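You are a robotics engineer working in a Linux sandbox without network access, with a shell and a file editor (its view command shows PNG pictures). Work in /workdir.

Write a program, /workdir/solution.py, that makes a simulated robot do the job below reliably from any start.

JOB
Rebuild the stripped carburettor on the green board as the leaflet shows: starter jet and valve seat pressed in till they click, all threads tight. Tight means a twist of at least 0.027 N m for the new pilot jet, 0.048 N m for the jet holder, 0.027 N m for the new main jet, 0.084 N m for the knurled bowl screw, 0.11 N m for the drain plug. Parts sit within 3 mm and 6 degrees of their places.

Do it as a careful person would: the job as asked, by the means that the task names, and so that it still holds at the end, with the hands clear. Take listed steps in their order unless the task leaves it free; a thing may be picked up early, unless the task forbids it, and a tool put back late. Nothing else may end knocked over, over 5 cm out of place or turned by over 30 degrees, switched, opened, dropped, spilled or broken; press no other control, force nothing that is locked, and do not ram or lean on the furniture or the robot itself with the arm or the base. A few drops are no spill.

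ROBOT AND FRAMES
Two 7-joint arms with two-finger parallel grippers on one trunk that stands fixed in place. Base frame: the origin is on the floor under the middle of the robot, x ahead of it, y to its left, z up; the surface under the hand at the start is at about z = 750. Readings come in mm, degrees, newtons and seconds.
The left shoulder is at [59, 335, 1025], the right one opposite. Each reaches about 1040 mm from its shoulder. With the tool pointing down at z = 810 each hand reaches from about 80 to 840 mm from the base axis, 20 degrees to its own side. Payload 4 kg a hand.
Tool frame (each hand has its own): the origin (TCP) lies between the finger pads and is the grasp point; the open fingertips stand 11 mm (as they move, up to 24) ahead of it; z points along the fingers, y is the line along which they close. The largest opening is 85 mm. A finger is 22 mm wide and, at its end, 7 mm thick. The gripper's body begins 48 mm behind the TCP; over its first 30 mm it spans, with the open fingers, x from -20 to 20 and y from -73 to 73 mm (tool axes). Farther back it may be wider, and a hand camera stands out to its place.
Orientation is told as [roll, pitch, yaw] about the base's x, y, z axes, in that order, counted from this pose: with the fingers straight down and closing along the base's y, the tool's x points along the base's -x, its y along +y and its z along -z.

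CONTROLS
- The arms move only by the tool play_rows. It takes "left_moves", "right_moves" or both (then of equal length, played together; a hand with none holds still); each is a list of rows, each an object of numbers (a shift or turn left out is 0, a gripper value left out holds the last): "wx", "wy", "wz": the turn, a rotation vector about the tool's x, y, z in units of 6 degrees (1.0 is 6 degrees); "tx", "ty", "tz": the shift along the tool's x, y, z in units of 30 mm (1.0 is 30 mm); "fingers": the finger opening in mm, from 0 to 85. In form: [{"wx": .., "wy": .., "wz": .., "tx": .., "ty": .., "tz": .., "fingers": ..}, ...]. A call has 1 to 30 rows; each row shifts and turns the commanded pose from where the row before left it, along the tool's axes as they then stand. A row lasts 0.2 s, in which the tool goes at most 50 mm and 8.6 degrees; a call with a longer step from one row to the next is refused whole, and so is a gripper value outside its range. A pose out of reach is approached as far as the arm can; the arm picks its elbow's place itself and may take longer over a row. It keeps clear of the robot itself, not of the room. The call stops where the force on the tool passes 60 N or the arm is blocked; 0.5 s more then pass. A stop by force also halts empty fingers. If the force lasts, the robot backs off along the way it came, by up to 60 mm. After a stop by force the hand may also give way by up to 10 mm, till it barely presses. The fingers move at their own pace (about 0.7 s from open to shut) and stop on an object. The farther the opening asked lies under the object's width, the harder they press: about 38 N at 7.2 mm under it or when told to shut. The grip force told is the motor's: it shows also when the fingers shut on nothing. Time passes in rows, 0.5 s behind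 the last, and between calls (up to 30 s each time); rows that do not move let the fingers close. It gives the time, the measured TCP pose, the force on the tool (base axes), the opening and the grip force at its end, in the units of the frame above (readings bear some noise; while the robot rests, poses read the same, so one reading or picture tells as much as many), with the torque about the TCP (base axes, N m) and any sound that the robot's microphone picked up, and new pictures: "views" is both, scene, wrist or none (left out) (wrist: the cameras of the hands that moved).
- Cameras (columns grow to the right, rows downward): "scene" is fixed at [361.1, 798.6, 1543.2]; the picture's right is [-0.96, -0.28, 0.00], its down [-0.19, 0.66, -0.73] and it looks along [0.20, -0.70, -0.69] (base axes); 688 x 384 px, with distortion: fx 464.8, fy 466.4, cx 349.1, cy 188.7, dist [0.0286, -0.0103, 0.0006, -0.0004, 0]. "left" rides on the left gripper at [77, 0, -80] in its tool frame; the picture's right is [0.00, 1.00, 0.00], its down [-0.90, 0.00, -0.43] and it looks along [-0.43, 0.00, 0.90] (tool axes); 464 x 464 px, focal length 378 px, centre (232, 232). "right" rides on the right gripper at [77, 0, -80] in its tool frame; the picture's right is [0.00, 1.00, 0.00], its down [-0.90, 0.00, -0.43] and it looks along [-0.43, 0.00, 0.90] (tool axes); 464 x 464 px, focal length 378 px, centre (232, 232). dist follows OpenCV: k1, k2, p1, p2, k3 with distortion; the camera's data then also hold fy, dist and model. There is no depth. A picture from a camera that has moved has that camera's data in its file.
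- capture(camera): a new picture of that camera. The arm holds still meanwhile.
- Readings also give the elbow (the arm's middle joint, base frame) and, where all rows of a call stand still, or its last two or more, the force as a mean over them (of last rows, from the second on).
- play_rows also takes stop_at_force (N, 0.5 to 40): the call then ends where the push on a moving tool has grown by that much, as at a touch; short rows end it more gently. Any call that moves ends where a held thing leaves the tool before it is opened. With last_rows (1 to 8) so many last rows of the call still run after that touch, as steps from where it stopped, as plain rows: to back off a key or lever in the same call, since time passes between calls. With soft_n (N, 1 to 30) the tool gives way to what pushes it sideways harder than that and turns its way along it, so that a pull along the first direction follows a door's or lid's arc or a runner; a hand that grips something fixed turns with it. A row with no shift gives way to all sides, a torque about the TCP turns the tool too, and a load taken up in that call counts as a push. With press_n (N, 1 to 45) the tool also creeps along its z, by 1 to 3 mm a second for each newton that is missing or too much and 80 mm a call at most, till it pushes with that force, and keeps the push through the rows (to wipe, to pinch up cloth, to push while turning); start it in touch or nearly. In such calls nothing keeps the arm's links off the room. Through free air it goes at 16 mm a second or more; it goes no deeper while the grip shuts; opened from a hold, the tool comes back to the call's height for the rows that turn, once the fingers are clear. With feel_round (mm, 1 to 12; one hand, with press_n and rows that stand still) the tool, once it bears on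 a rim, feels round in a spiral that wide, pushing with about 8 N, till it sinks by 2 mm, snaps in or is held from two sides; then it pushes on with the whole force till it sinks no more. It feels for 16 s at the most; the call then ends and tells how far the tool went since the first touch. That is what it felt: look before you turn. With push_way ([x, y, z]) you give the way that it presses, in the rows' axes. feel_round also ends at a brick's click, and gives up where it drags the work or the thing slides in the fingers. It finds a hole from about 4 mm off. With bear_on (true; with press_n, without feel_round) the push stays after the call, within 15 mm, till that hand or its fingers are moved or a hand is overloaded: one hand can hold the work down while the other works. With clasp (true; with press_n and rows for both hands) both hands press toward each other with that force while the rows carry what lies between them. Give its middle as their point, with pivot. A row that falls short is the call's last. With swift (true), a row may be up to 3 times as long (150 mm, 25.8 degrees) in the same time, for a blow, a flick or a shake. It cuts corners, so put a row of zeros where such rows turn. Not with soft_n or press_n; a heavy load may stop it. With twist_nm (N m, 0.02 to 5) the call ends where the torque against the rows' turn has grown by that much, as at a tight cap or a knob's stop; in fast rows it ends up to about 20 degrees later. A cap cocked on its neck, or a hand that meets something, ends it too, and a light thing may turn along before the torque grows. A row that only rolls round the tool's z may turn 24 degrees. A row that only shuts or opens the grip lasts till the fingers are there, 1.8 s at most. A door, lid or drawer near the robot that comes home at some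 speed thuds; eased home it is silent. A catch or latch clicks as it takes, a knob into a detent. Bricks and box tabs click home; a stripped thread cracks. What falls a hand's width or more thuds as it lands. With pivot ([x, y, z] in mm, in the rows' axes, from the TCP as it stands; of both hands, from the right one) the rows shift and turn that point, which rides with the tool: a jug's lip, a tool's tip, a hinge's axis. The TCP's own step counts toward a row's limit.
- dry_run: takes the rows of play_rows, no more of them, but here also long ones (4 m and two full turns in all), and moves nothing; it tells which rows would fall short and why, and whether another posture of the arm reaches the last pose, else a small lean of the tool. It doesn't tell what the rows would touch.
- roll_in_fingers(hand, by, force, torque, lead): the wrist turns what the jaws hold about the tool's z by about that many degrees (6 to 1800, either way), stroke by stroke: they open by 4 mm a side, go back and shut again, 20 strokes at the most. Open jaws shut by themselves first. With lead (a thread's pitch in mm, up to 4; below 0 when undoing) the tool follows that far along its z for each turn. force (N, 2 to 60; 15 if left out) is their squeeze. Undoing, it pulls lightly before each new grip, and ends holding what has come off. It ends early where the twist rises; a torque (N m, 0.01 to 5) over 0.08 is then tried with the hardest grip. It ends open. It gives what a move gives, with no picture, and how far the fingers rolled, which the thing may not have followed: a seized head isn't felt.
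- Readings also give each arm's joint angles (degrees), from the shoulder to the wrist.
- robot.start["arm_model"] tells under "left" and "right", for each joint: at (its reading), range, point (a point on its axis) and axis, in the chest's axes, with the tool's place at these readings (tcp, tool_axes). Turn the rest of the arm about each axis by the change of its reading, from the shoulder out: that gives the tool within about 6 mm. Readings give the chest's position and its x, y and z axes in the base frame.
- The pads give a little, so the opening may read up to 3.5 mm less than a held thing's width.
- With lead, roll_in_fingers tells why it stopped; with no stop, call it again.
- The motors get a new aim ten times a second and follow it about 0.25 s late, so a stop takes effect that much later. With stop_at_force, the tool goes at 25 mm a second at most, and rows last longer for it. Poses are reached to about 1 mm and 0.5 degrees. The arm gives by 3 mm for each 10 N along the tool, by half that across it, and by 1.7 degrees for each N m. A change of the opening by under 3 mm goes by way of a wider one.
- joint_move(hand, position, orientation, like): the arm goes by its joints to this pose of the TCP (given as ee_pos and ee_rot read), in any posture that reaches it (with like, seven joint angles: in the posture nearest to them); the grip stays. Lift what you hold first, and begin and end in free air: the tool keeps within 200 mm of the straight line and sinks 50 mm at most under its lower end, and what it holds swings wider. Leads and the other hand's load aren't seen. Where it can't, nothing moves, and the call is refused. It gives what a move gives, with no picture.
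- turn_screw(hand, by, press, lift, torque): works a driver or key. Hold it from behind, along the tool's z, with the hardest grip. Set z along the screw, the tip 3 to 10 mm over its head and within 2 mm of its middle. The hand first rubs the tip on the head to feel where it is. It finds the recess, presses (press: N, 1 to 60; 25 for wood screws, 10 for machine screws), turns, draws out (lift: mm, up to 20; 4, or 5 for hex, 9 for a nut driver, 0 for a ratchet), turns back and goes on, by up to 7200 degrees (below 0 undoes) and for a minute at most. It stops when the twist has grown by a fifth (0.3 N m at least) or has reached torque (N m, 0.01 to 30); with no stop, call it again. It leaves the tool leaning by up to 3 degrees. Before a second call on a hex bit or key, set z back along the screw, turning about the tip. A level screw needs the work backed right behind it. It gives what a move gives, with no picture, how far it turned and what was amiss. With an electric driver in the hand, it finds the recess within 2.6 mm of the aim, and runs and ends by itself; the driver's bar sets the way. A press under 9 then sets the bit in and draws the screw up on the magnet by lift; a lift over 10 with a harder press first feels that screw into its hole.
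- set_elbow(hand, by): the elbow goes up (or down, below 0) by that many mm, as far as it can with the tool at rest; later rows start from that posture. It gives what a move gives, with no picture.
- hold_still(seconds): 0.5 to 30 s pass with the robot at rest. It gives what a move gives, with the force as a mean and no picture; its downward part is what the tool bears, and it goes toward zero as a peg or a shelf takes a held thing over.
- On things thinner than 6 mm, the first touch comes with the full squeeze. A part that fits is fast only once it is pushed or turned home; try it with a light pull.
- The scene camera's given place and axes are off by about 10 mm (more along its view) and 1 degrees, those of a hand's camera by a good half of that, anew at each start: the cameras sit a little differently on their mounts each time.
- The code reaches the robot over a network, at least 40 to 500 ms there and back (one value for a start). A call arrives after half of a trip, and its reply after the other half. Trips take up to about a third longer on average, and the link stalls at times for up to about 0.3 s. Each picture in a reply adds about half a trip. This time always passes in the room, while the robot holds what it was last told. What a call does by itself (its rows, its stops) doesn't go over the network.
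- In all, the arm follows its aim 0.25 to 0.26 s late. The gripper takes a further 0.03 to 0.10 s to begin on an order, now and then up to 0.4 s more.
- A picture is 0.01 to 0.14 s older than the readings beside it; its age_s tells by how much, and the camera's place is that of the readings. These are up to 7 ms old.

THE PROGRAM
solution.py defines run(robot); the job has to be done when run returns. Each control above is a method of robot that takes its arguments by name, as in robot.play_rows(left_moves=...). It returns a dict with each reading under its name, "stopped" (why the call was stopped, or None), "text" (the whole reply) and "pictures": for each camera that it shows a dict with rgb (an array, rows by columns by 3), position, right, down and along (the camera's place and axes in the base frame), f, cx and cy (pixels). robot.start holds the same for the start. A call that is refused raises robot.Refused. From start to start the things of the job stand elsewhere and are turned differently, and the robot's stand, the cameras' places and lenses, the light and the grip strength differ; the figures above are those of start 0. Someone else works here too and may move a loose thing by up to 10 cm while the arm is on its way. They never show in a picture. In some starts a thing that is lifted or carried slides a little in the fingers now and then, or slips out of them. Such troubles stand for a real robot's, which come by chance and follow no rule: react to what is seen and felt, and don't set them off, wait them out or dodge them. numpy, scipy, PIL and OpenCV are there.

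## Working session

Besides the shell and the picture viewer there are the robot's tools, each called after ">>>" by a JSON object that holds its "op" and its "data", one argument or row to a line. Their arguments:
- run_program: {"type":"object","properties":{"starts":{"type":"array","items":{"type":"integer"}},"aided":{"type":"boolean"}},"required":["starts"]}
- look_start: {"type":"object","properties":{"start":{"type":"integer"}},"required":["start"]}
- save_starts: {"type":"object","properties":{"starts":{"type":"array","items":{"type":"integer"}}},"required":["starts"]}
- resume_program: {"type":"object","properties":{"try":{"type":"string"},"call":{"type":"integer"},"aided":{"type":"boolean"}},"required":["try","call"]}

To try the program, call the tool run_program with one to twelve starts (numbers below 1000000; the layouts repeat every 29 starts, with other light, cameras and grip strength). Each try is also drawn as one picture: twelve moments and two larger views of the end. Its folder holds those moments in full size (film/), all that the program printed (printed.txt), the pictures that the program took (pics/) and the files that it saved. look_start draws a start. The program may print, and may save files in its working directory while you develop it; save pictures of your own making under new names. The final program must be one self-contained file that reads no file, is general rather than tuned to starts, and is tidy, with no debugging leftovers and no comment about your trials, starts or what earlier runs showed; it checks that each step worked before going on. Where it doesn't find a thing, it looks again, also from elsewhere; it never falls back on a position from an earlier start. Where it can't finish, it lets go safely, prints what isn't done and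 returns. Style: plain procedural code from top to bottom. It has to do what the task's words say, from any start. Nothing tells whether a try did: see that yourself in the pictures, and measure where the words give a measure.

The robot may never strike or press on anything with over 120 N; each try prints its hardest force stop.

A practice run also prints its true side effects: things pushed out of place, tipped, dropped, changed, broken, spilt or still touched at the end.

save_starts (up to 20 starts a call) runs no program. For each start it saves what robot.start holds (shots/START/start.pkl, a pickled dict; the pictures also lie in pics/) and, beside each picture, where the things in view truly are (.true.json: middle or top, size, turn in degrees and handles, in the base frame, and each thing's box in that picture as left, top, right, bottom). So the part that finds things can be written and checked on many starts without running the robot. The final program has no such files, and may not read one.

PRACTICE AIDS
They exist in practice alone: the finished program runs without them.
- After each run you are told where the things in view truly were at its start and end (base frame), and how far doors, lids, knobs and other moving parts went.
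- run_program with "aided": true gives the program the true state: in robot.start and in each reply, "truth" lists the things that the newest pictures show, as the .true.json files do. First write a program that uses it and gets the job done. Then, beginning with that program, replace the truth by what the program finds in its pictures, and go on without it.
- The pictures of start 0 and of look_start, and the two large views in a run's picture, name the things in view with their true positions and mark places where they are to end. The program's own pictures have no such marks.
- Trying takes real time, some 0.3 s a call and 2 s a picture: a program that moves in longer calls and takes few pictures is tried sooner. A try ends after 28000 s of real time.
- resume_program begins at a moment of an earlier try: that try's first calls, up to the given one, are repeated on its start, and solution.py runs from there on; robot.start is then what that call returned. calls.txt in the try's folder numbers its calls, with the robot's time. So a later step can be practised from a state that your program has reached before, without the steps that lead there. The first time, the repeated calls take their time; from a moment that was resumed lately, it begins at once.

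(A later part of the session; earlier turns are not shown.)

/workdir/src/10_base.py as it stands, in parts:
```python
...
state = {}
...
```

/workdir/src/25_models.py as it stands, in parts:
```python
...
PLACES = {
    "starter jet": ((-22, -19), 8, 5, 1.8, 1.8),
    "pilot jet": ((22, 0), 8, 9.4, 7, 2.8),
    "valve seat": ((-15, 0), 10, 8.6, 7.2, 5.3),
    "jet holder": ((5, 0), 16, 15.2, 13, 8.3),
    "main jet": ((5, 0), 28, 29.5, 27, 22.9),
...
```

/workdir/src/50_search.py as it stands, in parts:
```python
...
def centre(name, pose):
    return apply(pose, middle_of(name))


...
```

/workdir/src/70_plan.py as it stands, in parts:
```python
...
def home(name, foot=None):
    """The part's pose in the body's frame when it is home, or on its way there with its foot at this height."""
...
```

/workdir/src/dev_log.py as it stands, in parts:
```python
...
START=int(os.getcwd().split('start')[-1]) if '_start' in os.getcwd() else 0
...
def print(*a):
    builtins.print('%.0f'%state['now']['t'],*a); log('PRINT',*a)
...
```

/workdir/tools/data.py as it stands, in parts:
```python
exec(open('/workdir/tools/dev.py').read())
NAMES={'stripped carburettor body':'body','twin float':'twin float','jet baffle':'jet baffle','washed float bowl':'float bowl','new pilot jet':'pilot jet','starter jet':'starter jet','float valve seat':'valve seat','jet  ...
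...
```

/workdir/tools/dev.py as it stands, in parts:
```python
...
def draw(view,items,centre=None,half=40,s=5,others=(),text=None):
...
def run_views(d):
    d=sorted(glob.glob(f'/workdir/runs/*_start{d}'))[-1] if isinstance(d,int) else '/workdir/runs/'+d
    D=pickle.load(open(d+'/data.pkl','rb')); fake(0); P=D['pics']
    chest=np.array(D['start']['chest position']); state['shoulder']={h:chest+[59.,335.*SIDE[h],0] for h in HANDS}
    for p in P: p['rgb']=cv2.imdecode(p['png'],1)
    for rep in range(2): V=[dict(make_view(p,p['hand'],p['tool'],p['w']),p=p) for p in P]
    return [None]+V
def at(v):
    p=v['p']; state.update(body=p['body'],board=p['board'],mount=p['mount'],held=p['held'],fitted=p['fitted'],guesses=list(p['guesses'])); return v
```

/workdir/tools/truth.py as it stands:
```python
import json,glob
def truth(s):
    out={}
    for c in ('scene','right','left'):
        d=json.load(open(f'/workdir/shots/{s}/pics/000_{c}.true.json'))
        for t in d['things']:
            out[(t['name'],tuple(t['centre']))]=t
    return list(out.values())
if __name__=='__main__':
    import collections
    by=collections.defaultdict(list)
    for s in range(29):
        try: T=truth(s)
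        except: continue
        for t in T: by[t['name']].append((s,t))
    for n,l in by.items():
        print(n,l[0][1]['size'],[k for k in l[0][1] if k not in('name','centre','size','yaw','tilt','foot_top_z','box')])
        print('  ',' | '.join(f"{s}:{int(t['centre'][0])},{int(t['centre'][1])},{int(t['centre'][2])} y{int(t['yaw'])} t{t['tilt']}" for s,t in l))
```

>>> {"op": "run_program", "data": {
  "starts": [328,332,337,338,340,343,347,333,319,320,324,334],
  "aided": true
}}

```text
start 328: the program ran to its end; ended at 1219 s after 663 calls; force stops 0; side effects: none; picture: runs/028_start328/film.png
truly, at the start (base frame, mm): stripped carburettor body middle [665.0, -44.0, 830.0], turned -90.0 degrees; twin float middle [715.0, 88.0, 774.0], turned -177.0 degrees; jet baffle middle [560.0, -65.0, 768.0], turned 135.0 degrees; bowl gasket middle [705.0, -180.0, 772.0], turned -90.0 degrees; washed float bowl middle [583.0, -197.0, 786.0], turned 74.0 degrees; copper washer middle [655.0, -262.0, 772.0], turned -90.0 degrees; intake collar middle [571.0, -285.0, 787.0], turned 180.0 degrees; new pilot jet middle [497.0, 256.0, 754.0], turned 89.0 degrees; starter jet middle [737.0, 282.0, 760.0], turned -135.0 degrees; float valve seat middle [596.0, 273.0, 757.0], turned 85.0 degrees; jet holder middle [517.0, -212.0, 771.0], turned -126.0 degrees; new main jet middle [484.0, -153.0, 756.0], turned -52.0 degrees; drain plug middle [687.0, -366.0, 759.0], turned 68.0 degrees; knurled bowl screw middle [725.0, -262.0, 793.0], turned -90.0 degrees; knurled bowl screw middle [725.0, -307.0, 793.0], turned -90.0 degrees; green job board middle [640.0, -40.0, 780.0], turned -90.0 degrees
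truly, at the end (base frame, mm): stripped carburettor body middle [628.0, -6.0, 830.0], turned -76.0 degrees; intake collar middle [571.0, -285.0, 787.0], turned 180.0 degrees; new main jet middle [549.0, 102.0, 766.0], turned -103.0 degrees; drain plug middle [687.0, -366.0, 759.0], turned 68.0 degrees; knurled bowl screw middle [725.0, -262.0, 793.0], turned -90.0 degrees; knurled bowl screw middle [725.0, -307.0, 793.0], turned -90.0 degrees
truly, parts that move: fuel tap lever turns from 0 (shut) to 90 (open) degrees: 0 at the start, 0 to 0 on the way, 0 at the end
815 Trouble with the main jet: the fingers did not get it.
914 Trouble with the main jet: the fingers did not get it.
1002 Trouble with the main jet: the fingers did not get it.
1102 Trouble with the main jet: the fingers did not get it.
1199 Trouble with the main jet: the fingers did not get it.
1218 Not fitted: main jet, float needle, jet baffle, twin float, gasket, float bowl, first screw, second screw, copper washer, drain plug, intake collar.

start 332: the program ran to its end; ended at 1751 s after 795 calls; force stops 0; side effects: none; picture: runs/028_start332/film.png
truly, at the start (base frame, mm): stripped carburettor body middle [707.0, -24.0, 830.0], turned 116.0 degrees; float needle middle [584.0, 238.0, 770.0], turned 44.0 degrees; twin float middle [741.0, 188.0, 774.0], turned 103.0 degrees; jet baffle middle [640.0, 325.0, 756.0], turned -125.0 degrees; bowl gasket middle [705.0, -180.0, 772.0], turned -90.0 degrees; washed float bowl middle [554.0, -134.0, 786.0], turned -172.0 degrees; copper washer middle [655.0, -262.0, 772.0], turned -90.0 degrees; intake collar middle [571.0, -285.0, 787.0], turned -180.0 degrees; new pilot jet middle [674.0, 274.0, 754.0], turned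 180.0 degrees; starter jet middle [495.0, -16.0, 760.0], turned 87.0 degrees; float valve seat middle [633.0, 123.0, 769.0], turned 138.0 degrees; jet holder middle [612.0, 79.0, 771.0], turned 14.0 degrees; new main jet middle [662.0, 144.0, 768.0], turned 83.0 degrees; drain plug middle [586.0, -38.0, 771.0], turned -82.0 degrees; knurled bowl screw middle [725.0, -262.0, 793.0], turned -90.0 degrees; knurled bowl screw middle [725.0, -307.0, 793.0], turned -90.0 degrees
truly, at the end (base frame, mm): stripped carburettor body middle [661.0, -44.0, 830.0], turned 116.0 degrees; twin float middle [664.0, -48.0, 883.0], turned 116.0 degrees; jet baffle middle [660.0, -43.0, 888.0], turned -174.0 degrees; bowl gasket middle [662.0, -48.0, 867.0], turned -64.0 degrees; washed float bowl middle [662.0, -47.0, 891.0], turned 116.0 degrees; intake collar middle [636.0, 7.0, 839.0], turned -154.0 degrees; new pilot jet middle [653.0, -28.0, 875.0], turned 110.0 degrees; starter jet middle [689.0, -59.0, 878.0], turned -21.0 degrees; float valve seat middle [669.0, -61.0, 878.0], turned 135.0 degrees; new main jet middle [660.0, -43.0, 894.0], turned 116.0 degrees; drain plug middle [662.0, -47.0, 917.0], turned -154.0 degrees; knurled bowl screw middle [643.0, -6.0, 891.0], turned -145.0 degrees; knurled bowl screw middle [683.0, -89.0, 891.0], turned -133.0 degrees
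truly, parts that move: fuel tap lever turns from 0 (shut) to 90 (open) degrees: -0 at the start, -0 to -0 on the way, -0 at the end
1556 Trouble with the copper washer: stopped in row 1 (right hand): the held thing left the tool; the commanded pose is now the measured one.
1751 The carburettor is rebuilt.

start 337: the program ran to its end; ended at 199 s after 112 calls; force stops 0; side effects: none; picture: runs/028_start337/film.png
truly, at the start (base frame, mm): stripped carburettor body middle [529.0, 67.0, 830.0], turned -151.0 degrees; float needle middle [573.0, 380.0, 758.0], turned -171.0 degrees; twin float middle [457.0, -70.0, 774.0], turned -24.0 degrees; jet baffle middle [569.0, 174.0, 768.0], turned -20.0 degrees; bowl gasket middle [642.0, -87.0, 772.0], turned -90.0 degrees; washed float bowl middle [545.0, -89.0, 786.0], turned -90.0 degrees; copper washer middle [592.0, -169.0, 772.0], turned -90.0 degrees; intake collar middle [508.0, -193.0, 787.0], turned -180.0 degrees; new pilot jet middle [663.0, 46.0, 769.0], turned -6.0 degrees; starter jet middle [639.0, 95.0, 772.0], turned 8.0 degrees; float valve seat middle [664.0, 119.0, 769.0], turned 156.0 degrees; jet holder middle [659.0, 399.0, 755.0], turned 174.0 degrees; new main jet middle [485.0, 227.0, 768.0], turned -146.0 degrees; drain plug middle [512.0, -243.0, 771.0], turned -108.0 degrees; knurled bowl screw middle [662.0, -169.0, 793.0], turned -90.0 degrees; knurled bowl screw middle [663.0, -214.0, 793.0], turned -90.0 degrees
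truly, at the end (base frame, mm): stripped carburettor body middle [561.0, 57.0, 830.0], turned -166.0 degrees; twin float middle [457.0, -70.0, 774.0], turned -24.0 degrees; jet baffle middle [569.0, 174.0, 768.0], turned -20.0 degrees; bowl gasket middle [642.0, -87.0, 772.0], turned -90.0 degrees; washed float bowl middle [545.0, -89.0, 786.0], turned -90.0 degrees; intake collar middle [508.0, -193.0, 787.0], turned -180.0 degrees; new pilot jet middle [663.0, 46.0, 769.0], turned -6.0 degrees; starter jet middle [639.0, 95.0, 772.0], turned 8.0 degrees; float valve seat middle [665.0, 119.0, 769.0], turned 156.0 degrees; jet holder middle [659.0, 399.0, 755.0], turned 174.0 degrees; new main jet middle [485.0, 227.0, 768.0], turned -146.0 degrees
truly, parts that move: fuel tap lever turns from 0 (shut) to 90 (open) degrees: 0 at the start, 0 to 0 on the way, 0 at the end
110 Trouble while making room: the body is not where it was.
191 Giving up: the body is not where it was.
199 Not fitted: starter jet, pilot jet, valve seat, jet holder, main jet, float needle, jet baffle, twin float, gasket, float bowl, first screw, second screw, copper washer, drain plug, intake collar.

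start 338: the program ran to its end; ended at 1338 s after 760 calls; force stops 0; side effects: none; picture: runs/028_start338/film.png
truly, at the start (base frame, mm): stripped carburettor body middle [590.0, 72.0, 830.0], turned -159.0 degrees; float needle middle [563.0, 187.0, 770.0], turned -53.0 degrees; twin float middle [723.0, 131.0, 774.0], turned 75.0 degrees; jet baffle middle [547.0, 285.0, 768.0], turned -95.0 degrees; bowl gasket middle [705.0, -80.0, 772.0], turned -90.0 degrees; washed float bowl middle [674.0, -292.0, 774.0], turned 177.0 degrees; copper washer middle [655.0, -162.0, 772.0], turned -90.0 degrees; intake collar middle [571.0, -185.0, 787.0], turned 180.0 degrees; new pilot jet middle [586.0, 369.0, 754.0], turned -5.0 degrees; starter jet middle [485.0, 322.0, 760.0], turned 12.0 degrees; float valve seat middle [527.0, 339.0, 769.0], turned 134.0 degrees; jet holder middle [505.0, -76.0, 759.0], turned -9.0 degrees; new main jet middle [737.0, 77.0, 768.0], turned -142.0 degrees; drain plug middle [708.0, 49.0, 771.0], turned 1.0 degrees; knurled bowl screw middle [725.0, -162.0, 793.0], turned -90.0 degrees; knurled bowl screw middle [725.0, -207.0, 793.0], turned -90.0 degrees
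truly, at the end (base frame, mm): stripped carburettor body middle [588.0, 71.0, 830.0], turned -160.0 degrees; bowl gasket middle [592.0, 72.0, 867.0], turned -159.0 degrees; washed float bowl middle [594.0, 67.0, 893.0], turned -157.0 degrees; drain plug middle [707.0, 48.0, 771.0], turned 1.0 degrees; knurled bowl screw middle [724.0, -163.0, 793.0], turned -90.0 degrees; knurled bowl screw middle [724.0, -208.0, 793.0], turned -90.0 degrees
truly, parts that move: fuel tap lever turns from 0 (shut) to 90 (open) degrees: 0 at the start, 0 to 0 on the way, 0 at the end
128 Trouble with the pilot jet: there is no way to get at the pilot jet.
804 The main jet is not home yet.
913 Trouble with the jet baffle: stopped in row 3 (left hand): the held thing left the tool; the commanded pose is now the measured one.
1112 Trouble with the float bowl: stopped in row 3 (right hand): the held thing left the tool; the commanded pose is now the measured one.
1226 Trouble with the float bowl: the body is not where it was.
1325 Giving up: the carburettor's body was not found.
1338 Not fitted: float bowl, first screw, second screw, copper washer, drain plug, intake collar.

start 340: the program ran to its end; ended at 778 s after 561 calls; force stops 0; side effects: none; picture: runs/028_start340/film.png
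truly, at the start (base frame, mm): stripped carburettor body middle [643.0, -93.0, 830.0], turned -7.0 degrees; twin float middle [515.0, 238.0, 762.0], turned -79.0 degrees; jet baffle middle [492.0, -75.0, 756.0], turned -148.0 degrees; bowl gasket middle [705.0, -230.0, 772.0], turned -90.0 degrees; washed float bowl middle [572.0, -419.0, 780.0], turned -3.0 degrees; copper washer middle [655.0, -312.0, 772.0], turned -90.0 degrees; intake collar middle [571.0, -335.0, 787.0], turned 180.0 degrees; new pilot jet middle [522.0, 169.0, 769.0], turned -66.0 degrees; float valve seat middle [495.0, 113.0, 755.0], turned 92.0 degrees; jet holder middle [611.0, -2.0, 771.0], turned 48.0 degrees; new main jet middle [593.0, -284.0, 768.0], turned -126.0 degrees; drain plug middle [518.0, -304.0, 771.0], turned -3.0 degrees; knurled bowl screw middle [725.0, -312.0, 793.0], turned -90.0 degrees; knurled bowl screw middle [725.0, -357.0, 793.0], turned -90.0 degrees; green job board middle [640.0, -90.0, 780.0], turned -90.0 degrees
truly, at the end (base frame, mm): stripped carburettor body middle [634.0, -108.0, 830.0], turned -53.0 degrees; twin float middle [515.0, 238.0, 762.0], turned -79.0 degrees; jet baffle middle [492.0, -75.0, 756.0], turned -148.0 degrees; bowl gasket middle [705.0, -230.0, 772.0], turned -90.0 degrees; washed float bowl middle [572.0, -419.0, 780.0], turned -3.0 degrees; intake collar middle [571.0, -335.0, 787.0], turned 180.0 degrees; float valve seat middle [495.0, 113.0, 755.0], turned 92.0 degrees; jet holder middle [611.0, -2.0, 771.0], turned 48.0 degrees; drain plug middle [518.0, -304.0, 771.0], turned -3.0 degrees; knurled bowl screw middle [725.0, -312.0, 793.0], turned -90.0 degrees; knurled bowl screw middle [725.0, -357.0, 793.0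], turned -90.0 degrees
truly, parts that move: fuel tap lever turns from 0 (shut) to 90 (open) degrees: 0 at the start, 0 to 0 on the way, 0 at the end
207 Trouble with the pilot jet: the body is not where it was.
281 The pilot jet is not home yet.
413 Trouble with the pilot jet: it was not found.
581 Trouble with the pilot jet: it was not found.
754 Trouble with the pilot jet: it was not found.
778 Not fitted: pilot jet, valve seat, jet holder, main jet, float needle, jet baffle, twin float, gasket, float bowl, first screw, second screw, copper washer, drain plug, intake collar.

start 343: the program ran to its end; ended at 940 s after 513 calls; force stops 0; side effects: none; picture: runs/028_start343/film.png
truly, at the start (base frame, mm): stripped carburettor body middle [575.0, 35.0, 830.0], turned 95.0 degrees; float needle middle [609.0, -71.0, 770.0], turned 32.0 degrees; twin float middle [459.0, -11.0, 774.0], turned -23.0 degrees; jet baffle middle [541.0, 301.0, 768.0], turned -30.0 degrees; bowl gasket middle [605.0, -130.0, 772.0], turned -90.0 degrees; washed float bowl middle [480.0, -96.0, 786.0], turned 2.0 degrees; copper washer middle [555.0, -212.0, 772.0], turned -90.0 degrees; intake collar middle [471.0, -235.0, 787.0], turned 180.0 degrees; new pilot jet middle [461.0, 197.0, 769.0], turned -134.0 degrees; starter jet middle [404.0, 290.0, 760.0], turned -38.0 degrees; float valve seat middle [394.0, 100.0, 755.0], turned -90.0 degrees; jet holder middle [620.0, 267.0, 771.0], turned -60.0 degrees; new main jet middle [435.0, 343.0, 756.0], turned -123.0 degrees; drain plug middle [546.0, -318.0, 759.0], turned 91.0 degrees; knurled bowl screw middle [625.0, -212.0, 793.0], turned -90.0 degrees; knurled bowl screw middle [625.0, -257.0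, 793.0], turned -90.0 degrees
truly, at the end (base frame, mm): stripped carburettor body middle [573.0, 34.0, 830.0], turned 125.0 degrees; twin float middle [459.0, -11.0, 774.0], turned -23.0 degrees; jet baffle middle [541.0, 301.0, 768.0], turned -30.0 degrees; bowl gasket middle [605.0, -130.0, 772.0], turned -90.0 degrees; washed float bowl middle [480.0, -96.0, 786.0], turned 2.0 degrees; copper washer middle [555.0, -212.0, 772.0], turned -90.0 degrees; intake collar middle [471.0, -235.0, 787.0], turned 180.0 degrees; new pilot jet middle [562.0, 48.0, 875.0], turned 179.0 degrees; float valve seat middle [483.0, -215.0, 767.0], turned 104.0 degrees; jet holder middle [620.0, 267.0, 771.0], turned -60.0 degrees; drain plug middle [546.0, -318.0, 759.0], turned 91.0 degrees; knurled bowl screw middle [625.0, -212.0, 793.0], turned -90.0 degrees; knurled bowl screw middle [625.0, -257.0, 793.0], turned -90.0 degrees; carburettor leaflet middle [780.0, 380.0, 883.0], turned -90.0 degrees
truly, parts that move: fuel tap lever turns from 0 (shut) to 90 (open) degrees: 0 at the start, 0 to 0 on the way, 0 at the end
135 Trouble with the starter jet: stopped in row 8 (left hand): the held thing left the tool; the commanded pose is now the measured one.
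656 Trouble with the valve seat: it could not be stood up.
815 Trouble with the valve seat: it could not be stood up.
864 Trouble with the valve seat: there is no way to get at the valve seat.
890 Trouble with the valve seat: there is no way to get at the valve seat.
914 Trouble with the valve seat: there is no way to get at the valve seat.
940 Not fitted: valve seat, jet holder, main jet, float needle, jet baffle, twin float, gasket, float bowl, first screw, second screw, copper washer, drain plug, intake collar.

start 347: the program ran to its end; ended at 1843 s after 1072 calls; force stops 0; side effects: none; picture: runs/028_start347/film.png
truly, at the start (base frame, mm): stripped carburettor body middle [605.0, 33.0, 830.0], turned -89.0 degrees; float needle middle [513.0, -78.0, 770.0], turned 31.0 degrees; twin float middle [613.0, 368.0, 762.0], turned -69.0 degrees; jet baffle middle [621.0, 210.0, 768.0], turned -86.0 degrees; bowl gasket middle [693.0, -135.0, 772.0], turned -92.0 degrees; washed float bowl middle [547.0, -141.0, 786.0], turned 2.0 degrees; copper washer middle [641.0, -216.0, 772.0], turned -92.0 degrees; intake collar middle [556.0, -237.0, 787.0], turned 178.0 degrees; new pilot jet middle [692.0, 273.0, 769.0], turned 159.0 degrees; starter jet middle [660.0, 172.0, 772.0], turned -146.0 degrees; float valve seat middle [701.0, 326.0, 755.0], turned 179.0 degrees; jet holder middle [537.0, -89.0, 771.0], turned -137.0 degrees; new main jet middle [588.0, -207.0, 768.0], turned -10.0 degrees; drain plug middle [734.0, -335.0, 759.0], turned -114.0 degrees; knurled bowl screw middle [711.0, -218.0, 793.0], turned -92.0 degrees; knurled bowl screw middle [709.0, -263.0, 793.0], turned -92.0 degrees
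truly, at the end (base frame, mm): stripped carburettor body middle [630.0, 21.0, 830.0], turned -90.0 degrees; bowl gasket middle [630.0, 25.0, 867.0], turned -90.0 degrees; washed float bowl middle [630.0, 24.0, 891.0], turned -90.0 degrees; intake collar middle [557.0, -238.0, 787.0], turned 178.0 degrees; knurled bowl screw middle [630.0, -21.0, 891.0], turned -143.0 degrees; knurled bowl screw middle [630.0, 71.0, 891.0], turned -112.0 degrees
truly, parts that move: fuel tap lever turns from 0 (shut) to 90 (open) degrees: 0 at the start, 0 to 0 on the way, 0 at the end
459 Trouble with the valve seat: there is no way to get at the valve seat.
480 Trouble with the valve seat: there is no way to get at the valve seat.
511 Trouble with the valve seat: the fingers did not get it.
1444 Trouble with the copper washer: stopped in row 1 (right hand): the held thing left the tool; the commanded pose is now the measured one.
1526 Trouble with the copper washer: the fingers did not get it.
1644 Trouble with the copper washer: the fingers did not get it.
1734 Trouble with the copper washer: the fingers did not get it.
1825 Trouble with the copper washer: the fingers did not get it.
1843 Not fitted: copper washer, drain plug, intake collar.

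start 333: the program ran to its end; ended at 2643 s after 1658 calls; force stops 0; side effects: none; picture: runs/028_start333/film.png
truly, at the start (base frame, mm): stripped carburettor body middle [591.0, -58.0, 830.0], turned 2.0 degrees; float needle middle [411.0, -9.0, 758.0], turned -169.0 degrees; twin float middle [541.0, 264.0, 769.0], turned -173.0 degrees; jet baffle middle [566.0, 113.0, 768.0], turned 126.0 degrees; bowl gasket middle [605.0, -180.0, 772.0], turned -90.0 degrees; washed float bowl middle [432.0, -131.0, 786.0], turned 41.0 degrees; copper washer middle [555.0, -262.0, 772.0], turned -90.0 degrees; intake collar middle [471.0, -285.0, 787.0], turned 180.0 degrees; new pilot jet middle [458.0, -8.0, 769.0], turned 141.0 degrees; starter jet middle [420.0, 265.0, 760.0], turned -117.0 degrees; float valve seat middle [557.0, 75.0, 769.0], turned 113.0 degrees; jet holder middle [510.0, 132.0, 771.0], turned -135.0 degrees; new main jet middle [563.0, 50.0, 768.0], turned 35.0 degrees; drain plug middle [526.0, -202.0, 771.0], turned 138.0 degrees; knurled bowl screw middle [625.0, -262.0, 793.0], turned -90.0 degrees; knurled bowl screw middle [625.0, -307.0, 793.0], turned -90.0 degrees
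truly, at the end (base frame, mm): stripped carburettor body middle [577.0, -49.0, 830.0], turned -38.0 degrees; bowl gasket middle [573.0, -47.0, 867.0], turned 142.0 degrees; washed float bowl middle [574.0, -46.0, 891.0], turned -38.0 degrees; copper washer middle [553.0, -258.0, 771.0], turned -180.0 degrees; intake collar middle [471.0, -286.0, 787.0], turned 180.0 degrees; drain plug middle [527.0, -203.0, 771.0], turned 138.0 degrees; knurled bowl screw middle [610.0, -75.0, 891.0], turned -137.0 degrees; knurled bowl screw middle [537.0, -19.0, 891.0], turned -89.0 degrees
truly, parts that move: fuel tap lever turns from 0 (shut) to 90 (open) degrees: -0 at the start, -0 to -0 on the way, -0 at the end
237 Trouble with the pilot jet: the body is not where it was.
963 Trouble with the float needle: there is no way to get at the float needle.
996 Trouble with the float needle: there is no way to get at the float needle.
1293 Trouble with the twin float: stopped in row 4 (left hand): the held thing left the tool; the commanded pose is now the measured one.
1763 Trouble with the second screw: the body is not where it was.
1859 Trouble with the copper washer: the fingers did not get it.
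2065 Trouble with the copper washer: it was not found.
2257 Trouble with the copper washer: it was not found.
2446 Trouble with the copper washer: it was not found.
2624 Trouble with the copper washer: it was not found.
2643 Not fitted: copper washer, drain plug, intake collar.

start 319: the program ran to its end; ended at 1492 s after 840 calls; force stops 0; side effects: none; picture: runs/028_start319/film.png
truly, at the start (base frame, mm): stripped carburettor body middle [508.0, -23.0, 830.0], turned 150.0 degrees; float needle middle [661.0, 151.0, 770.0], turned -109.0 degrees; twin float middle [610.0, 263.0, 769.0], turned 177.0 degrees; jet baffle middle [626.0, -50.0, 768.0], turned -175.0 degrees; bowl gasket middle [655.0, -180.0, 772.0], turned -90.0 degrees; washed float bowl middle [484.0, -199.0, 786.0], turned 60.0 degrees; copper washer middle [605.0, -262.0, 772.0], turned -90.0 degrees; intake collar middle [521.0, -285.0, 787.0], turned 180.0 degrees; new pilot jet middle [648.0, 173.0, 769.0], turned 62.0 degrees; starter jet middle [488.0, 129.0, 772.0], turned 110.0 degrees; float valve seat middle [635.0, 47.0, 769.0], turned 62.0 degrees; jet holder middle [643.0, -18.0, 771.0], turned -62.0 degrees; new main jet middle [677.0, 255.0, 768.0], turned 114.0 degrees; drain plug middle [583.0, -335.0, 771.0], turned -56.0 degrees; knurled bowl screw middle [675.0, -262.0, 793.0], turned -90.0 degrees; knurled bowl screw middle [675.0, -307.0, 793.0], turned -90.0 degrees
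truly, at the end (base frame, mm): stripped carburettor body middle [517.0, -24.0, 830.0], turned 152.0 degrees; bowl gasket middle [521.0, -26.0, 867.0], turned 151.0 degrees; washed float bowl middle [520.0, -26.0, 891.0], turned 152.0 degrees; knurled bowl screw middle [480.0, -4.0, 891.0], turned -125.0 degrees; knurled bowl screw middle [561.0, -48.0, 891.0], turned -111.0 degrees
truly, parts that move: fuel tap lever turns from 0 (shut) to 90 (open) degrees: 0 at the start, 0 to 0 on the way, 0 at the end
1193 Trouble with the second screw: the body is not where it was.
1492 The carburettor is rebuilt.

start 320: the program ran to its end; ended at 3053 s after 1442 calls; force stops 0; side effects: none; picture: runs/028_start320/film.png
truly, at the start (base frame, mm): stripped carburettor body middle [615.0, -44.0, 830.0], turned -90.0 degrees; float needle middle [462.0, -139.0, 758.0], turned 104.0 degrees; twin float middle [485.0, 91.0, 774.0], turned 100.0 degrees; jet baffle middle [621.0, 112.0, 768.0], turned -101.0 degrees; bowl gasket middle [655.0, -180.0, 772.0], turned -90.0 degrees; washed float bowl middle [483.0, -371.0, 779.0], turned -16.0 degrees; copper washer middle [605.0, -262.0, 772.0], turned -90.0 degrees; intake collar middle [521.0, -285.0, 787.0], turned 180.0 degrees; new pilot jet middle [609.0, 73.0, 769.0], turned -84.0 degrees; starter jet middle [488.0, -74.0, 772.0], turned -24.0 degrees; float valve seat middle [458.0, -64.0, 757.0], turned 59.0 degrees; jet holder middle [668.0, 57.0, 771.0], turned 64.0 degrees; new main jet middle [686.0, 111.0, 768.0], turned 84.0 degrees; drain plug middle [662.0, -383.0, 759.0], turned -83.0 degrees; knurled bowl screw middle [675.0, -262.0, 793.0], turned -90.0 degrees; knurled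 bowl screw middle [675.0, -307.0, 793.0], turned -90.0 degrees
truly, at the end (base frame, mm): stripped carburettor body middle [615.0, -43.0, 830.0], turned -90.0 degrees; bowl gasket middle [616.0, -39.0, 867.0], turned 90.0 degrees; washed float bowl middle [616.0, -39.0, 891.0], turned -90.0 degrees; copper washer middle [616.0, -40.0, 915.0], turned -106.0 degrees; intake collar middle [521.0, -285.0, 787.0], turned 180.0 degrees; drain plug middle [640.0, -219.0, 780.0], turned -15.0 degrees; knurled bowl screw middle [615.0, -85.0, 891.0], turned -139.0 degrees; knurled bowl screw middle [616.0, 7.0, 891.0], turned -111.0 degrees
truly, parts that move: fuel tap lever turns from 0 (shut) to 90 (open) degrees: 0 at the start, 0 to 0 on the way, 0 at the end
886 Trouble with the float needle: stopped in row 1 (right hand): the held thing left the tool; the commanded pose is now the measured one.
1074 Trouble with the float needle: there is no way to get at the float needle.
1122 Trouble with the float needle: there is no way to get at the float needle.
1170 Trouble with the float needle: there is no way to get at the float needle.
1837 Trouble with the copper washer: stopped in row 1 (right hand): the held thing left the tool; the commanded pose is now the measured one.
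1880 Trouble with the drain plug: stopped in row 14 (right hand): the held thing left the tool; the commanded pose is now the measured one.
2153 Trouble with the drain plug: it was not found.
2441 Trouble with the drain plug: it was not found.
2723 Trouble with the drain plug: it was not found.
3025 Trouble with the drain plug: it was not found.
3052 Not fitted: drain plug, intake collar.

start 324: the program ran to its end; ended at 1773 s after 1154 calls; force stops 0; side effects: none; picture: runs/028_start324/film.png
truly, at the start (base frame, mm): stripped carburettor body middle [651.0, 187.0, 830.0], turned 98.0 degrees; float needle middle [459.0, 127.0, 758.0], turned -116.0 degrees; twin float middle [462.0, 403.0, 769.0], turned 103.0 degrees; jet baffle middle [499.0, 205.0, 768.0], turned -65.0 degrees; bowl gasket middle [655.0, -30.0, 772.0], turned -90.0 degrees; washed float bowl middle [558.0, -31.0, 786.0], turned -90.0 degrees; copper washer middle [605.0, -112.0, 772.0], turned -90.0 degrees; intake collar middle [521.0, -135.0, 787.0], turned 180.0 degrees; new pilot jet middle [688.0, 85.0, 769.0], turned 109.0 degrees; starter jet middle [472.0, -12.0, 772.0], turned -82.0 degrees; float valve seat middle [565.0, 408.0, 769.0], turned 144.0 degrees; jet holder middle [486.0, 264.0, 771.0], turned -26.0 degrees; new main jet middle [561.0, 368.0, 768.0], turned 10.0 degrees; drain plug middle [467.0, -99.0, 771.0], turned -130.0 degrees; knurled bowl screw middle [675.0, -112.0, 793.0], turned -90.0 degrees; knurled bowl screw middle [675.0, -157.0, 793.0], turned -90.0 degrees
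truly, at the end (base frame, mm): stripped carburettor body middle [569.0, 112.0, 830.0], turned 158.0 degrees; twin float middle [574.0, 111.0, 883.0], turned 158.0 degrees; jet baffle middle [569.0, 112.0, 888.0], turned -42.0 degrees; bowl gasket middle [578.0, 108.0, 870.0], turned 158.0 degrees; washed float bowl middle [559.0, -32.0, 786.0], turned -91.0 degrees; intake collar middle [521.0, -135.0, 787.0], turned 180.0 degrees; new pilot jet middle [552.0, 119.0, 875.0], turned 132.0 degrees; starter jet middle [600.0, 119.0, 878.0], turned -44.0 degrees; float valve seat middle [586.0, 105.0, 878.0], turned 77.0 degrees; jet holder middle [568.0, 112.0, 884.0], turned -112.0 degrees; new main jet middle [568.0, 112.0, 894.0], turned 128.0 degrees; drain plug middle [467.0, -99.0, 771.0], turned -130.0 degrees; knurled bowl screw middle [675.0, -157.0, 793.0], turned -90.0 degrees; gas lighter middle [799.0, -668.0, 884.0], turned -86.0 degrees
truly, parts that move: fuel tap lever turns from 0 (shut) to 90 (open) degrees: 0 at the start, 0 to 0 on the way, 0 at the end
105 Trouble while making room: the body is not where it was.
1103 Trouble with the float bowl: it does not go in.
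1265 Trouble with the float bowl: it does not go in.
1422 Trouble with the float bowl: it does not go in.
1590 Trouble with the float bowl: it does not go in.
1746 Trouble with the float bowl: it does not go in.
1773 Not fitted: float bowl, first screw, second screw, copper washer, drain plug, intake collar.

start 334: the program ran to its end; ended at 1777 s after 881 calls; force stops 0; side effects: none; picture: runs/028_start334/film.png
truly, at the start (base frame, mm): stripped carburettor body middle [715.0, -94.0, 830.0], turned -90.0 degrees; twin float middle [682.0, 259.0, 762.0], turned -15.0 degrees; jet baffle middle [549.0, 124.0, 756.0], turned 44.0 degrees; bowl gasket middle [755.0, -230.0, 772.0], turned -90.0 degrees; washed float bowl middle [658.0, -231.0, 786.0], turned -90.0 degrees; copper washer middle [705.0, -312.0, 772.0], turned -90.0 degrees; intake collar middle [621.0, -335.0, 787.0], turned 180.0 degrees; new pilot jet middle [744.0, 19.0, 769.0], turned -119.0 degrees; starter jet middle [591.0, 129.0, 772.0], turned 20.0 degrees; float valve seat middle [584.0, 14.0, 769.0], turned 60.0 degrees; jet holder middle [668.0, 49.0, 771.0], turned -59.0 degrees; new main jet middle [596.0, -110.0, 768.0], turned 14.0 degrees; drain plug middle [645.0, -417.0, 759.0], turned 93.0 degrees; knurled bowl screw middle [775.0, -312.0, 793.0], turned -90.0 degrees; knurled bowl screw middle [775.0, -357.0, 793.0], turned -90.0 degrees
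truly, at the end (base frame, mm): stripped carburettor body middle [677.0, -104.0, 830.0], turned -90.0 degrees; float needle middle [677.0, -85.0, 884.0], turned 73.0 degrees; twin float middle [677.0, -99.0, 883.0], turned -90.0 degrees; jet baffle middle [677.0, -105.0, 888.0], turned -15.0 degrees; bowl gasket middle [677.0, -100.0, 867.0], turned -90.0 degrees; washed float bowl middle [678.0, -100.0, 891.0], turned -90.0 degrees; intake collar middle [677.0, -160.0, 839.0], turned 180.0 degrees; new pilot jet middle [677.0, -122.0, 875.0], turned -153.0 degrees; float valve seat middle [677.0, -85.0, 878.0], turned -19.0 degrees; jet holder middle [677.0, -105.0, 884.0], turned -1.0 degrees; new main jet middle [677.0, -105.0, 894.0], turned 121.0 degrees; drain plug middle [678.0, -100.0, 917.0], turned -29.0 degrees; knurled bowl screw middle [677.0, -146.0, 891.0], turned -122.0 degrees; knurled bowl screw middle [677.0, -54.0, 891.0], turned -105.0 degrees
truly, parts that move: fuel tap lever turns from 0 (shut) to 90 (open) degrees: 0 at the start, 0 to 0 on the way, 0 at the end
1140 A pressed part may have come out of its catch.
1777 The carburettor is rebuilt.
```

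```bash
cd /workdir; W=215 ./lg 337 | tail -n +4; W=200 ./lg 340 | tail -n +4 | head -50; W=200 ./lg 324 | tail -n +4 | head -12
```

```text
 54.5 survey (300,) 16
 54.5 body (([532.4, 69.3, 762.9]), -151) 0.57 (([529., 67., 830.]), 0, -151.0)
 54.5 search #18 jet baffle 0.75 [568.9 174.4 768.2]; valve seat 0.70 [664.8 118.8 769.1]; float bowl 0.66 [545. -88.6 786.]; pilot jet 0.62 [662.9 45.5 770.]; starter jet 0.62 [638.9 94.4 772.3]; main jet 0.6
 54.5 carry body [30. 0. 0.] -15
 110.4 body #20 d [0. 0. 0.] 0.0 m 0.26 0.28
 110.4 PRINT Trouble while making room: the body is not where it was.
 117.8 body #22 d [0. 0. 0.] 0.0 m 0.23 0.29
 159.1 survey (300,) 16
 159.1 body (([557.1, 73.9, 762.3]), -166) 0.50 (([553., 73., 830.]), 0, -166.0)
 159.1 carry body [10. -20. 0.] 0
 191.2 body #40 d [0. 0. 0.] 0.0 m 0.31 0.34
 191.2 PRINT Giving up: the body is not where it was.
 199.0 PRINT Not fitted: starter jet, pilot jet, valve seat, jet holder, main jet, float needle, jet baffle, twin float, gasket, float bowl, first screw, second screw, copper washer, drain plug, intake collar.
 199.0 end real 575 cpu 84 pics 40
 55.1 survey (300,) 16
 55.1 body (([638.9, -92.3, 762.5]), -7) 0.57 (([643., -93., 830.]), 0, -7.0)
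 55.1 search #18 jet baffle 0.75 [491.9 -75.3 756.2]; starter jet 0.69 [734.1 -120. 772.6]; pilot jet 0.68 [521.8 168.8 770.]; main jet 0.66 [592.8 -284. 768.4]; jet holder 0.64 [610.8 -2.4 7
 55.1 carry body [-10. 0. 0.] -60
 106.8 body #20 d [-0.9 -0.8 0.1] 0.2 m 0.68 0.69
 106.8 carried [-1.1 0.5 0.1] 0.2
 111.8 inspect #22 starter jet -> starter jet 0.68 [733.8 -120.3 772.5] | true (([734., -120., 772.]), 0, 71.0)
 115.5 TAKE starter jet right hover 0.68 cost 3.7 lean 0 u 147 grip [6. 0. 36.4] 
 122.7 grip #24 d [-0.2 0.1 0.1] tilt 0.0 m 0.70 w 6.3 g 43 true-est [0.2 -0.5 0.4] T0
 128.0 grip #25 d [-0. -0. 0.3] tilt 0.0 m 0.75 0.55 0.35 0.37 w 6.3 g 44 true-est [0.8 -0.2 -0.3] T0
 128.0 body #25 d [-0.2 0.2 0.] 0.1 m 0.67 0.67
 134.5 HEARD snap
 134.5 advance True foot [-21.7 -18.9 1.] F [-0.2 -0.5 0.8]
 134.5 release foot [-21.7 -18.9 1.] [-0.2 -0.5 0.8]
 146.6 pressed starter jet 8 True (([-20.3, -24.3, 21.5]), ([-2. , -0.6, 7.5]))
 150.7 body #27 d [-0. 0. -0.1] 0.1 m 0.71 0.71
 150.7 seen #27 starter jet merit 0.69 miss [-0.1 0.4 -0.6] tilt 0.2 yaw 3 true miss [0.2 0.3 -0.1] T0
 162.2 inspect #29 pilot jet -> pilot jet 0.70 [521.8 168.9 769.8]; float needle 0.32 [520.5 168.3 770.] | true (([522., 169., 769.]), 0, -66.0)
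 174.0 TAKE pilot jet right hover 0.62 cost 2.7 lean 0 u 268 grip [6. 0. 32.9] 
 180.9 grip #31 d [-1.1 -0.3 0.3] tilt 0.0 m 0.57 w 7.3 g 44 true-est [1. 0.4 -0.5] T1
 185.6 grip #32 d [0.2 -0.1 -0.5] tilt 0.0 m 0.60 0.50 0.32 0.27 w 7.3 g 45 true-est [0.9 -0.1 0.4] T1
 185.6 body #32 d [0.2 -0.2 -0.1] -0.1 m 0.69 0.69
 190.6 advance False foot [22. -0.1 6.3] F [-1. -1.4 2.6]
 201.4 STOP stopped in row 4 (right hand): the held thing left the tool; the commanded pose is now the measured one
 203.3 strokes False 24 7!(0.00) total 31
 207.4 body #34 d [0. 0. 0.] 0.0 m 0.18 0.18
 207.4 PRINT Trouble with the pilot jet: the body is not where it was.
 213.7 body #36 d [0. 0. 0.] 0.0 m 0.20 0.20
 255.9 survey (300,) 16
 255.9 body (([631.3, -104.8, 762.6]), -53) 0.58 (([634., -108., 830.]), 0, -53.0)
 277.2 strokes False 66 total 66
 281.3 body #54 d [-0. 0.3 0.2] -0.1 m 0.65 0.65
 281.3 seen #54 pilot jet merit 0.05 miss [0.2 0.1 5.] tilt 0.5 yaw 4 true miss [0.9 8.4 -6.5] T90
 281.3 PRINT The pilot jet is not home yet.
 321.3 survey (260, None) 16
 321.3 search #70 
 364.2 survey (300, None) 16
 364.2 search #86 
 413.3 survey (200, None) 20
 413.3 search #106 
 413.3 PRINT Trouble with the pilot jet: it was not found.
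 427.7 body #108 d [-0.3 -0.5 -0.1] -0.0 m 0.71 0.71
 467.4 survey (260, None) 16
 467.4 search #124 pilot jet 0.27 [502.4 258.4 755.7] T87
 483.6 inspect #126 pilot jet -> | true (([652., -118., 870.]), 90, 46.0)
 529.3 survey (300, None) 16
 529.3 search #142 
 581.3 survey (200, None) 20
 581.3 search #162 
 581.3 PRINT Trouble with the pilot jet: it was not found.
 50.6 survey (300,) 16
 50.6 body (([652.1, 182.9, 762.2]), -262) 0.62 (([651., 187., 830.]), 0, 98.0)
 50.6 search #18 jet baffle 0.79 [498.8 205. 767.8]; valve seat 0.74 [565.1 407.7 768.9]; main jet 0.67 [561.1 367.9 768.]; pilot jet 0.67 [688.3 84.6 769.8]; jet holder 0.67 [486. 264.2 771.2]; 
 50.6 carry body [-80. -80. 0.] 60
 105.2 body #20 d [0. 0. 0.] 0.0 m 0.27 0.28
 105.2 PRINT Trouble while making room: the body is not where it was.
 111.6 body #22 d [0. 0. 0.] 0.0 m 0.23 0.29
 149.2 survey (300,) 16
 149.2 body (([572.6, 110.1, 762.5]), -202) 0.56 (([569., 112., 830.]), 0, 158.0)
 158.9 inspect #40 starter jet -> starter jet 0.64 [472.1 -11.8 772.5]; float needle 0.31 [472.2 -11.7 770.1] | true (([472., -12., 772.]), 0, -82.0)
 172.0 TAKE starter jet left hover 0.64 cost 3.0 lean 0 u 84 grip [6. 0. 36.4] 
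 179.1 grip #42 d [0.1 0.2 0.] tilt 0.0 m 0.65 w 6.3 g 21 true-est [0.7 -0.2 -0.5] T1
```

```bash
cd /workdir && awk '$2>184 && $2<205' runs/028_start340/joints.txt | cut -c1-220; ls runs/028_start340/film | head -20; cat > /tmp/s.py <<'EOF'
exec(open('/workdir/tools/dev.py').read())
# usage: s.py START half pic:name ...
V=run_views(int(sys.argv[1])); half=int(sys.argv[2]); ims=[]
for a in sys.argv[3:]:
    i,_,n=a.partition(':'); v=at(V[int(i)]); n=n.replace('_',' ')
    if not n: ims.append(cv2.resize(np.uint8(v['rgb'][...,::-1]*255),(480,480))); cv2.putText(ims[-1],i,(2,14),0,.45,(0,255,255)); continue
    if n=='held': c=centre(state['held']['name'],v['tool']@state['held']['grip'])
    elif n in PLACES: c=centre(n,state['body']@home(n))
    elif n[0]=='@':
        t=v['p']['truth']; t=[x for x in (t['things'] if isinstance(t,dict) else t) if n[1:] in x['name']][0]; c=np.array(t['centre'],float); print(i,t['name'],t['centre'],t['tilt'],t['yaw'])
    else: c=np.array(eval(n),float)
    ims.append(draw(v,[],c,half=half,s=240/half,text=i))
k=min(4,len(ims)); ims+=[ims[0]*0]*(-len(ims)%k)
cv2.imwrite('/tmp/a.png',np.vstack([np.hstack(ims[j:j+k]) for j in range(0,len(ims),k)]))
EOF
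python3 /tmp/s.py 340 80 32:held 33:pilot_jet 34:pilot_jet 54:pilot_jet
```

```text
right 185.6 [639.1, -115.1, 927.4] [-0.1, -0.2, -66.3] [5.6, 53.0, -38.9, 54.1, 30.7, 81.5, 77.1] 7.3 [0.5, 0.5, -0.1] [-0.06, -0.01, 0.03]
right 186.6 [639.1, -116.8, 910.5] [0.3, -0.2, -66.8] [5.0, 53.4, -38.5, 56.8, 30.9, 78.4, 76.0] 7.3 [-0.9, -0.5, 0.6] [0.04, -0.05, -0.03]
right 187.3 [638.9, -116.4, 909.6] [0.2, 0.4, -66.3] [4.7, 53.6, -38.9, 56.6, 30.7, 78.4, 76.7] 7.3 [0.1, -0.3, -0.2] [0.0, 0.01, -0.01]
right 188.1 [638.8, -115.9, 910.1] [-0.2, -0.3, -66.3] [5.4, 53.7, -38.5, 55.9, 31.0, 79.2, 76.6] 7.3 [0.4, 0.6, 0.0] [-0.03, 0.01, 0.03]
right 188.9 [639.6, -117.0, 910.2] [-0.2, -0.3, -66.3] [5.3, 53.8, -38.5, 55.9, 31.0, 79.3, 76.7] 7.3 [-0.2, -0.1, 0.1] [-0.01, 0.0, -0.01]
right 190.6 [639.1, -116.7, 905.3] [-0.3, 0.2, -66.8] [4.6, 54.5, -39.9, 56.2, 31.9, 79.0, 75.8] 7.3 [-1.0, -1.4, 2.6] [-0.02, -0.03, 0.03]
right 192.0 [636.7, -117.0, 905.2] [-0.2, 0.2, -90.7] [6.0, 52.8, -34.7, 57.4, 27.4, 77.0, 53.9] 7.3 [0.2, -0.6, 4.0] [-0.02, 0.02, 0.01]
right 197.7 [641.9, -115.7, 906.2] [0.0, 0.4, 146.7] [17.4, 49.1, -6.7, 57.0, 5.6, 73.9, -56.6] 12.2 [0.7, -0.1, 4.5] [0.07, 0.02, -0.01]
right 198.4 [641.6, -115.8, 906.2] [0.0, -0.1, 146.7] [17.2, 49.3, -6.9, 56.5, 5.3, 74.5, -56.4] 12.2 [2.0, 0.2, 3.8] [0.01, -0.03, -0.05]
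right 199.2 [641.7, -115.5, 906.1] [-0.2, 0.0, 146.2] [17.2, 49.2, -6.8, 56.8, 5.2, 74.1, -56.9] 12.2 [0.8, -0.7, 5.4] [0.04, -0.01, 0.01]
right 199.9 [641.7, -115.5, 906.1] [-0.2, 0.0, 146.2] [17.2, 49.2, -6.8, 56.8, 5.2, 74.1, -56.8] 12.2 [0.8, 0.5, 5.6] [0.04, 0.05, 0.04]
right 201.4 [641.0, -115.4, 906.0] [0.1, 0.0, 139.1] [17.5, 49.3, -6.5, 56.5, 5.1, 74.5, -64.0] 0.1 [-0.3, -0.4, 0.4] [0.03, -0.01, 0.0]
right 202.6 [641.2, -115.3, 906.3] [0.1, 0.0, 139.0] [17.5, 49.3, -6.5, 56.5, 5.1, 74.5, -64.0] 12.1 [-0.1, -0.6, 1.5] [0.01, 0.0, 0.02]
right 203.3 [641.8, -115.2, 930.8] [0.1, 0.0, 139.0] [17.6, 48.4, -6.4, 53.7, 4.9, 78.2, -63.8] 12.1 [0.3, -0.8, -0.1] [-0.03, 0.0, 0.01]
right 204.7 [632.9, -107.3, 952.5] [0.0, 0.0, 131.2] [19.2, 46.6, -4.6, 53.2, 3.4, 80.3, -71.8] 84.7 [-0.1, -0.1, -0.4] [0.0, -0.02, 0.0]
00_0s.png
01_25s.png
02_55s.png
03_112s.png
04_144s.png
05_181s.png
06_242s.png
07_303s.png
08_383s.png
09_475s.png
10_636s.png
11_778s.png
```

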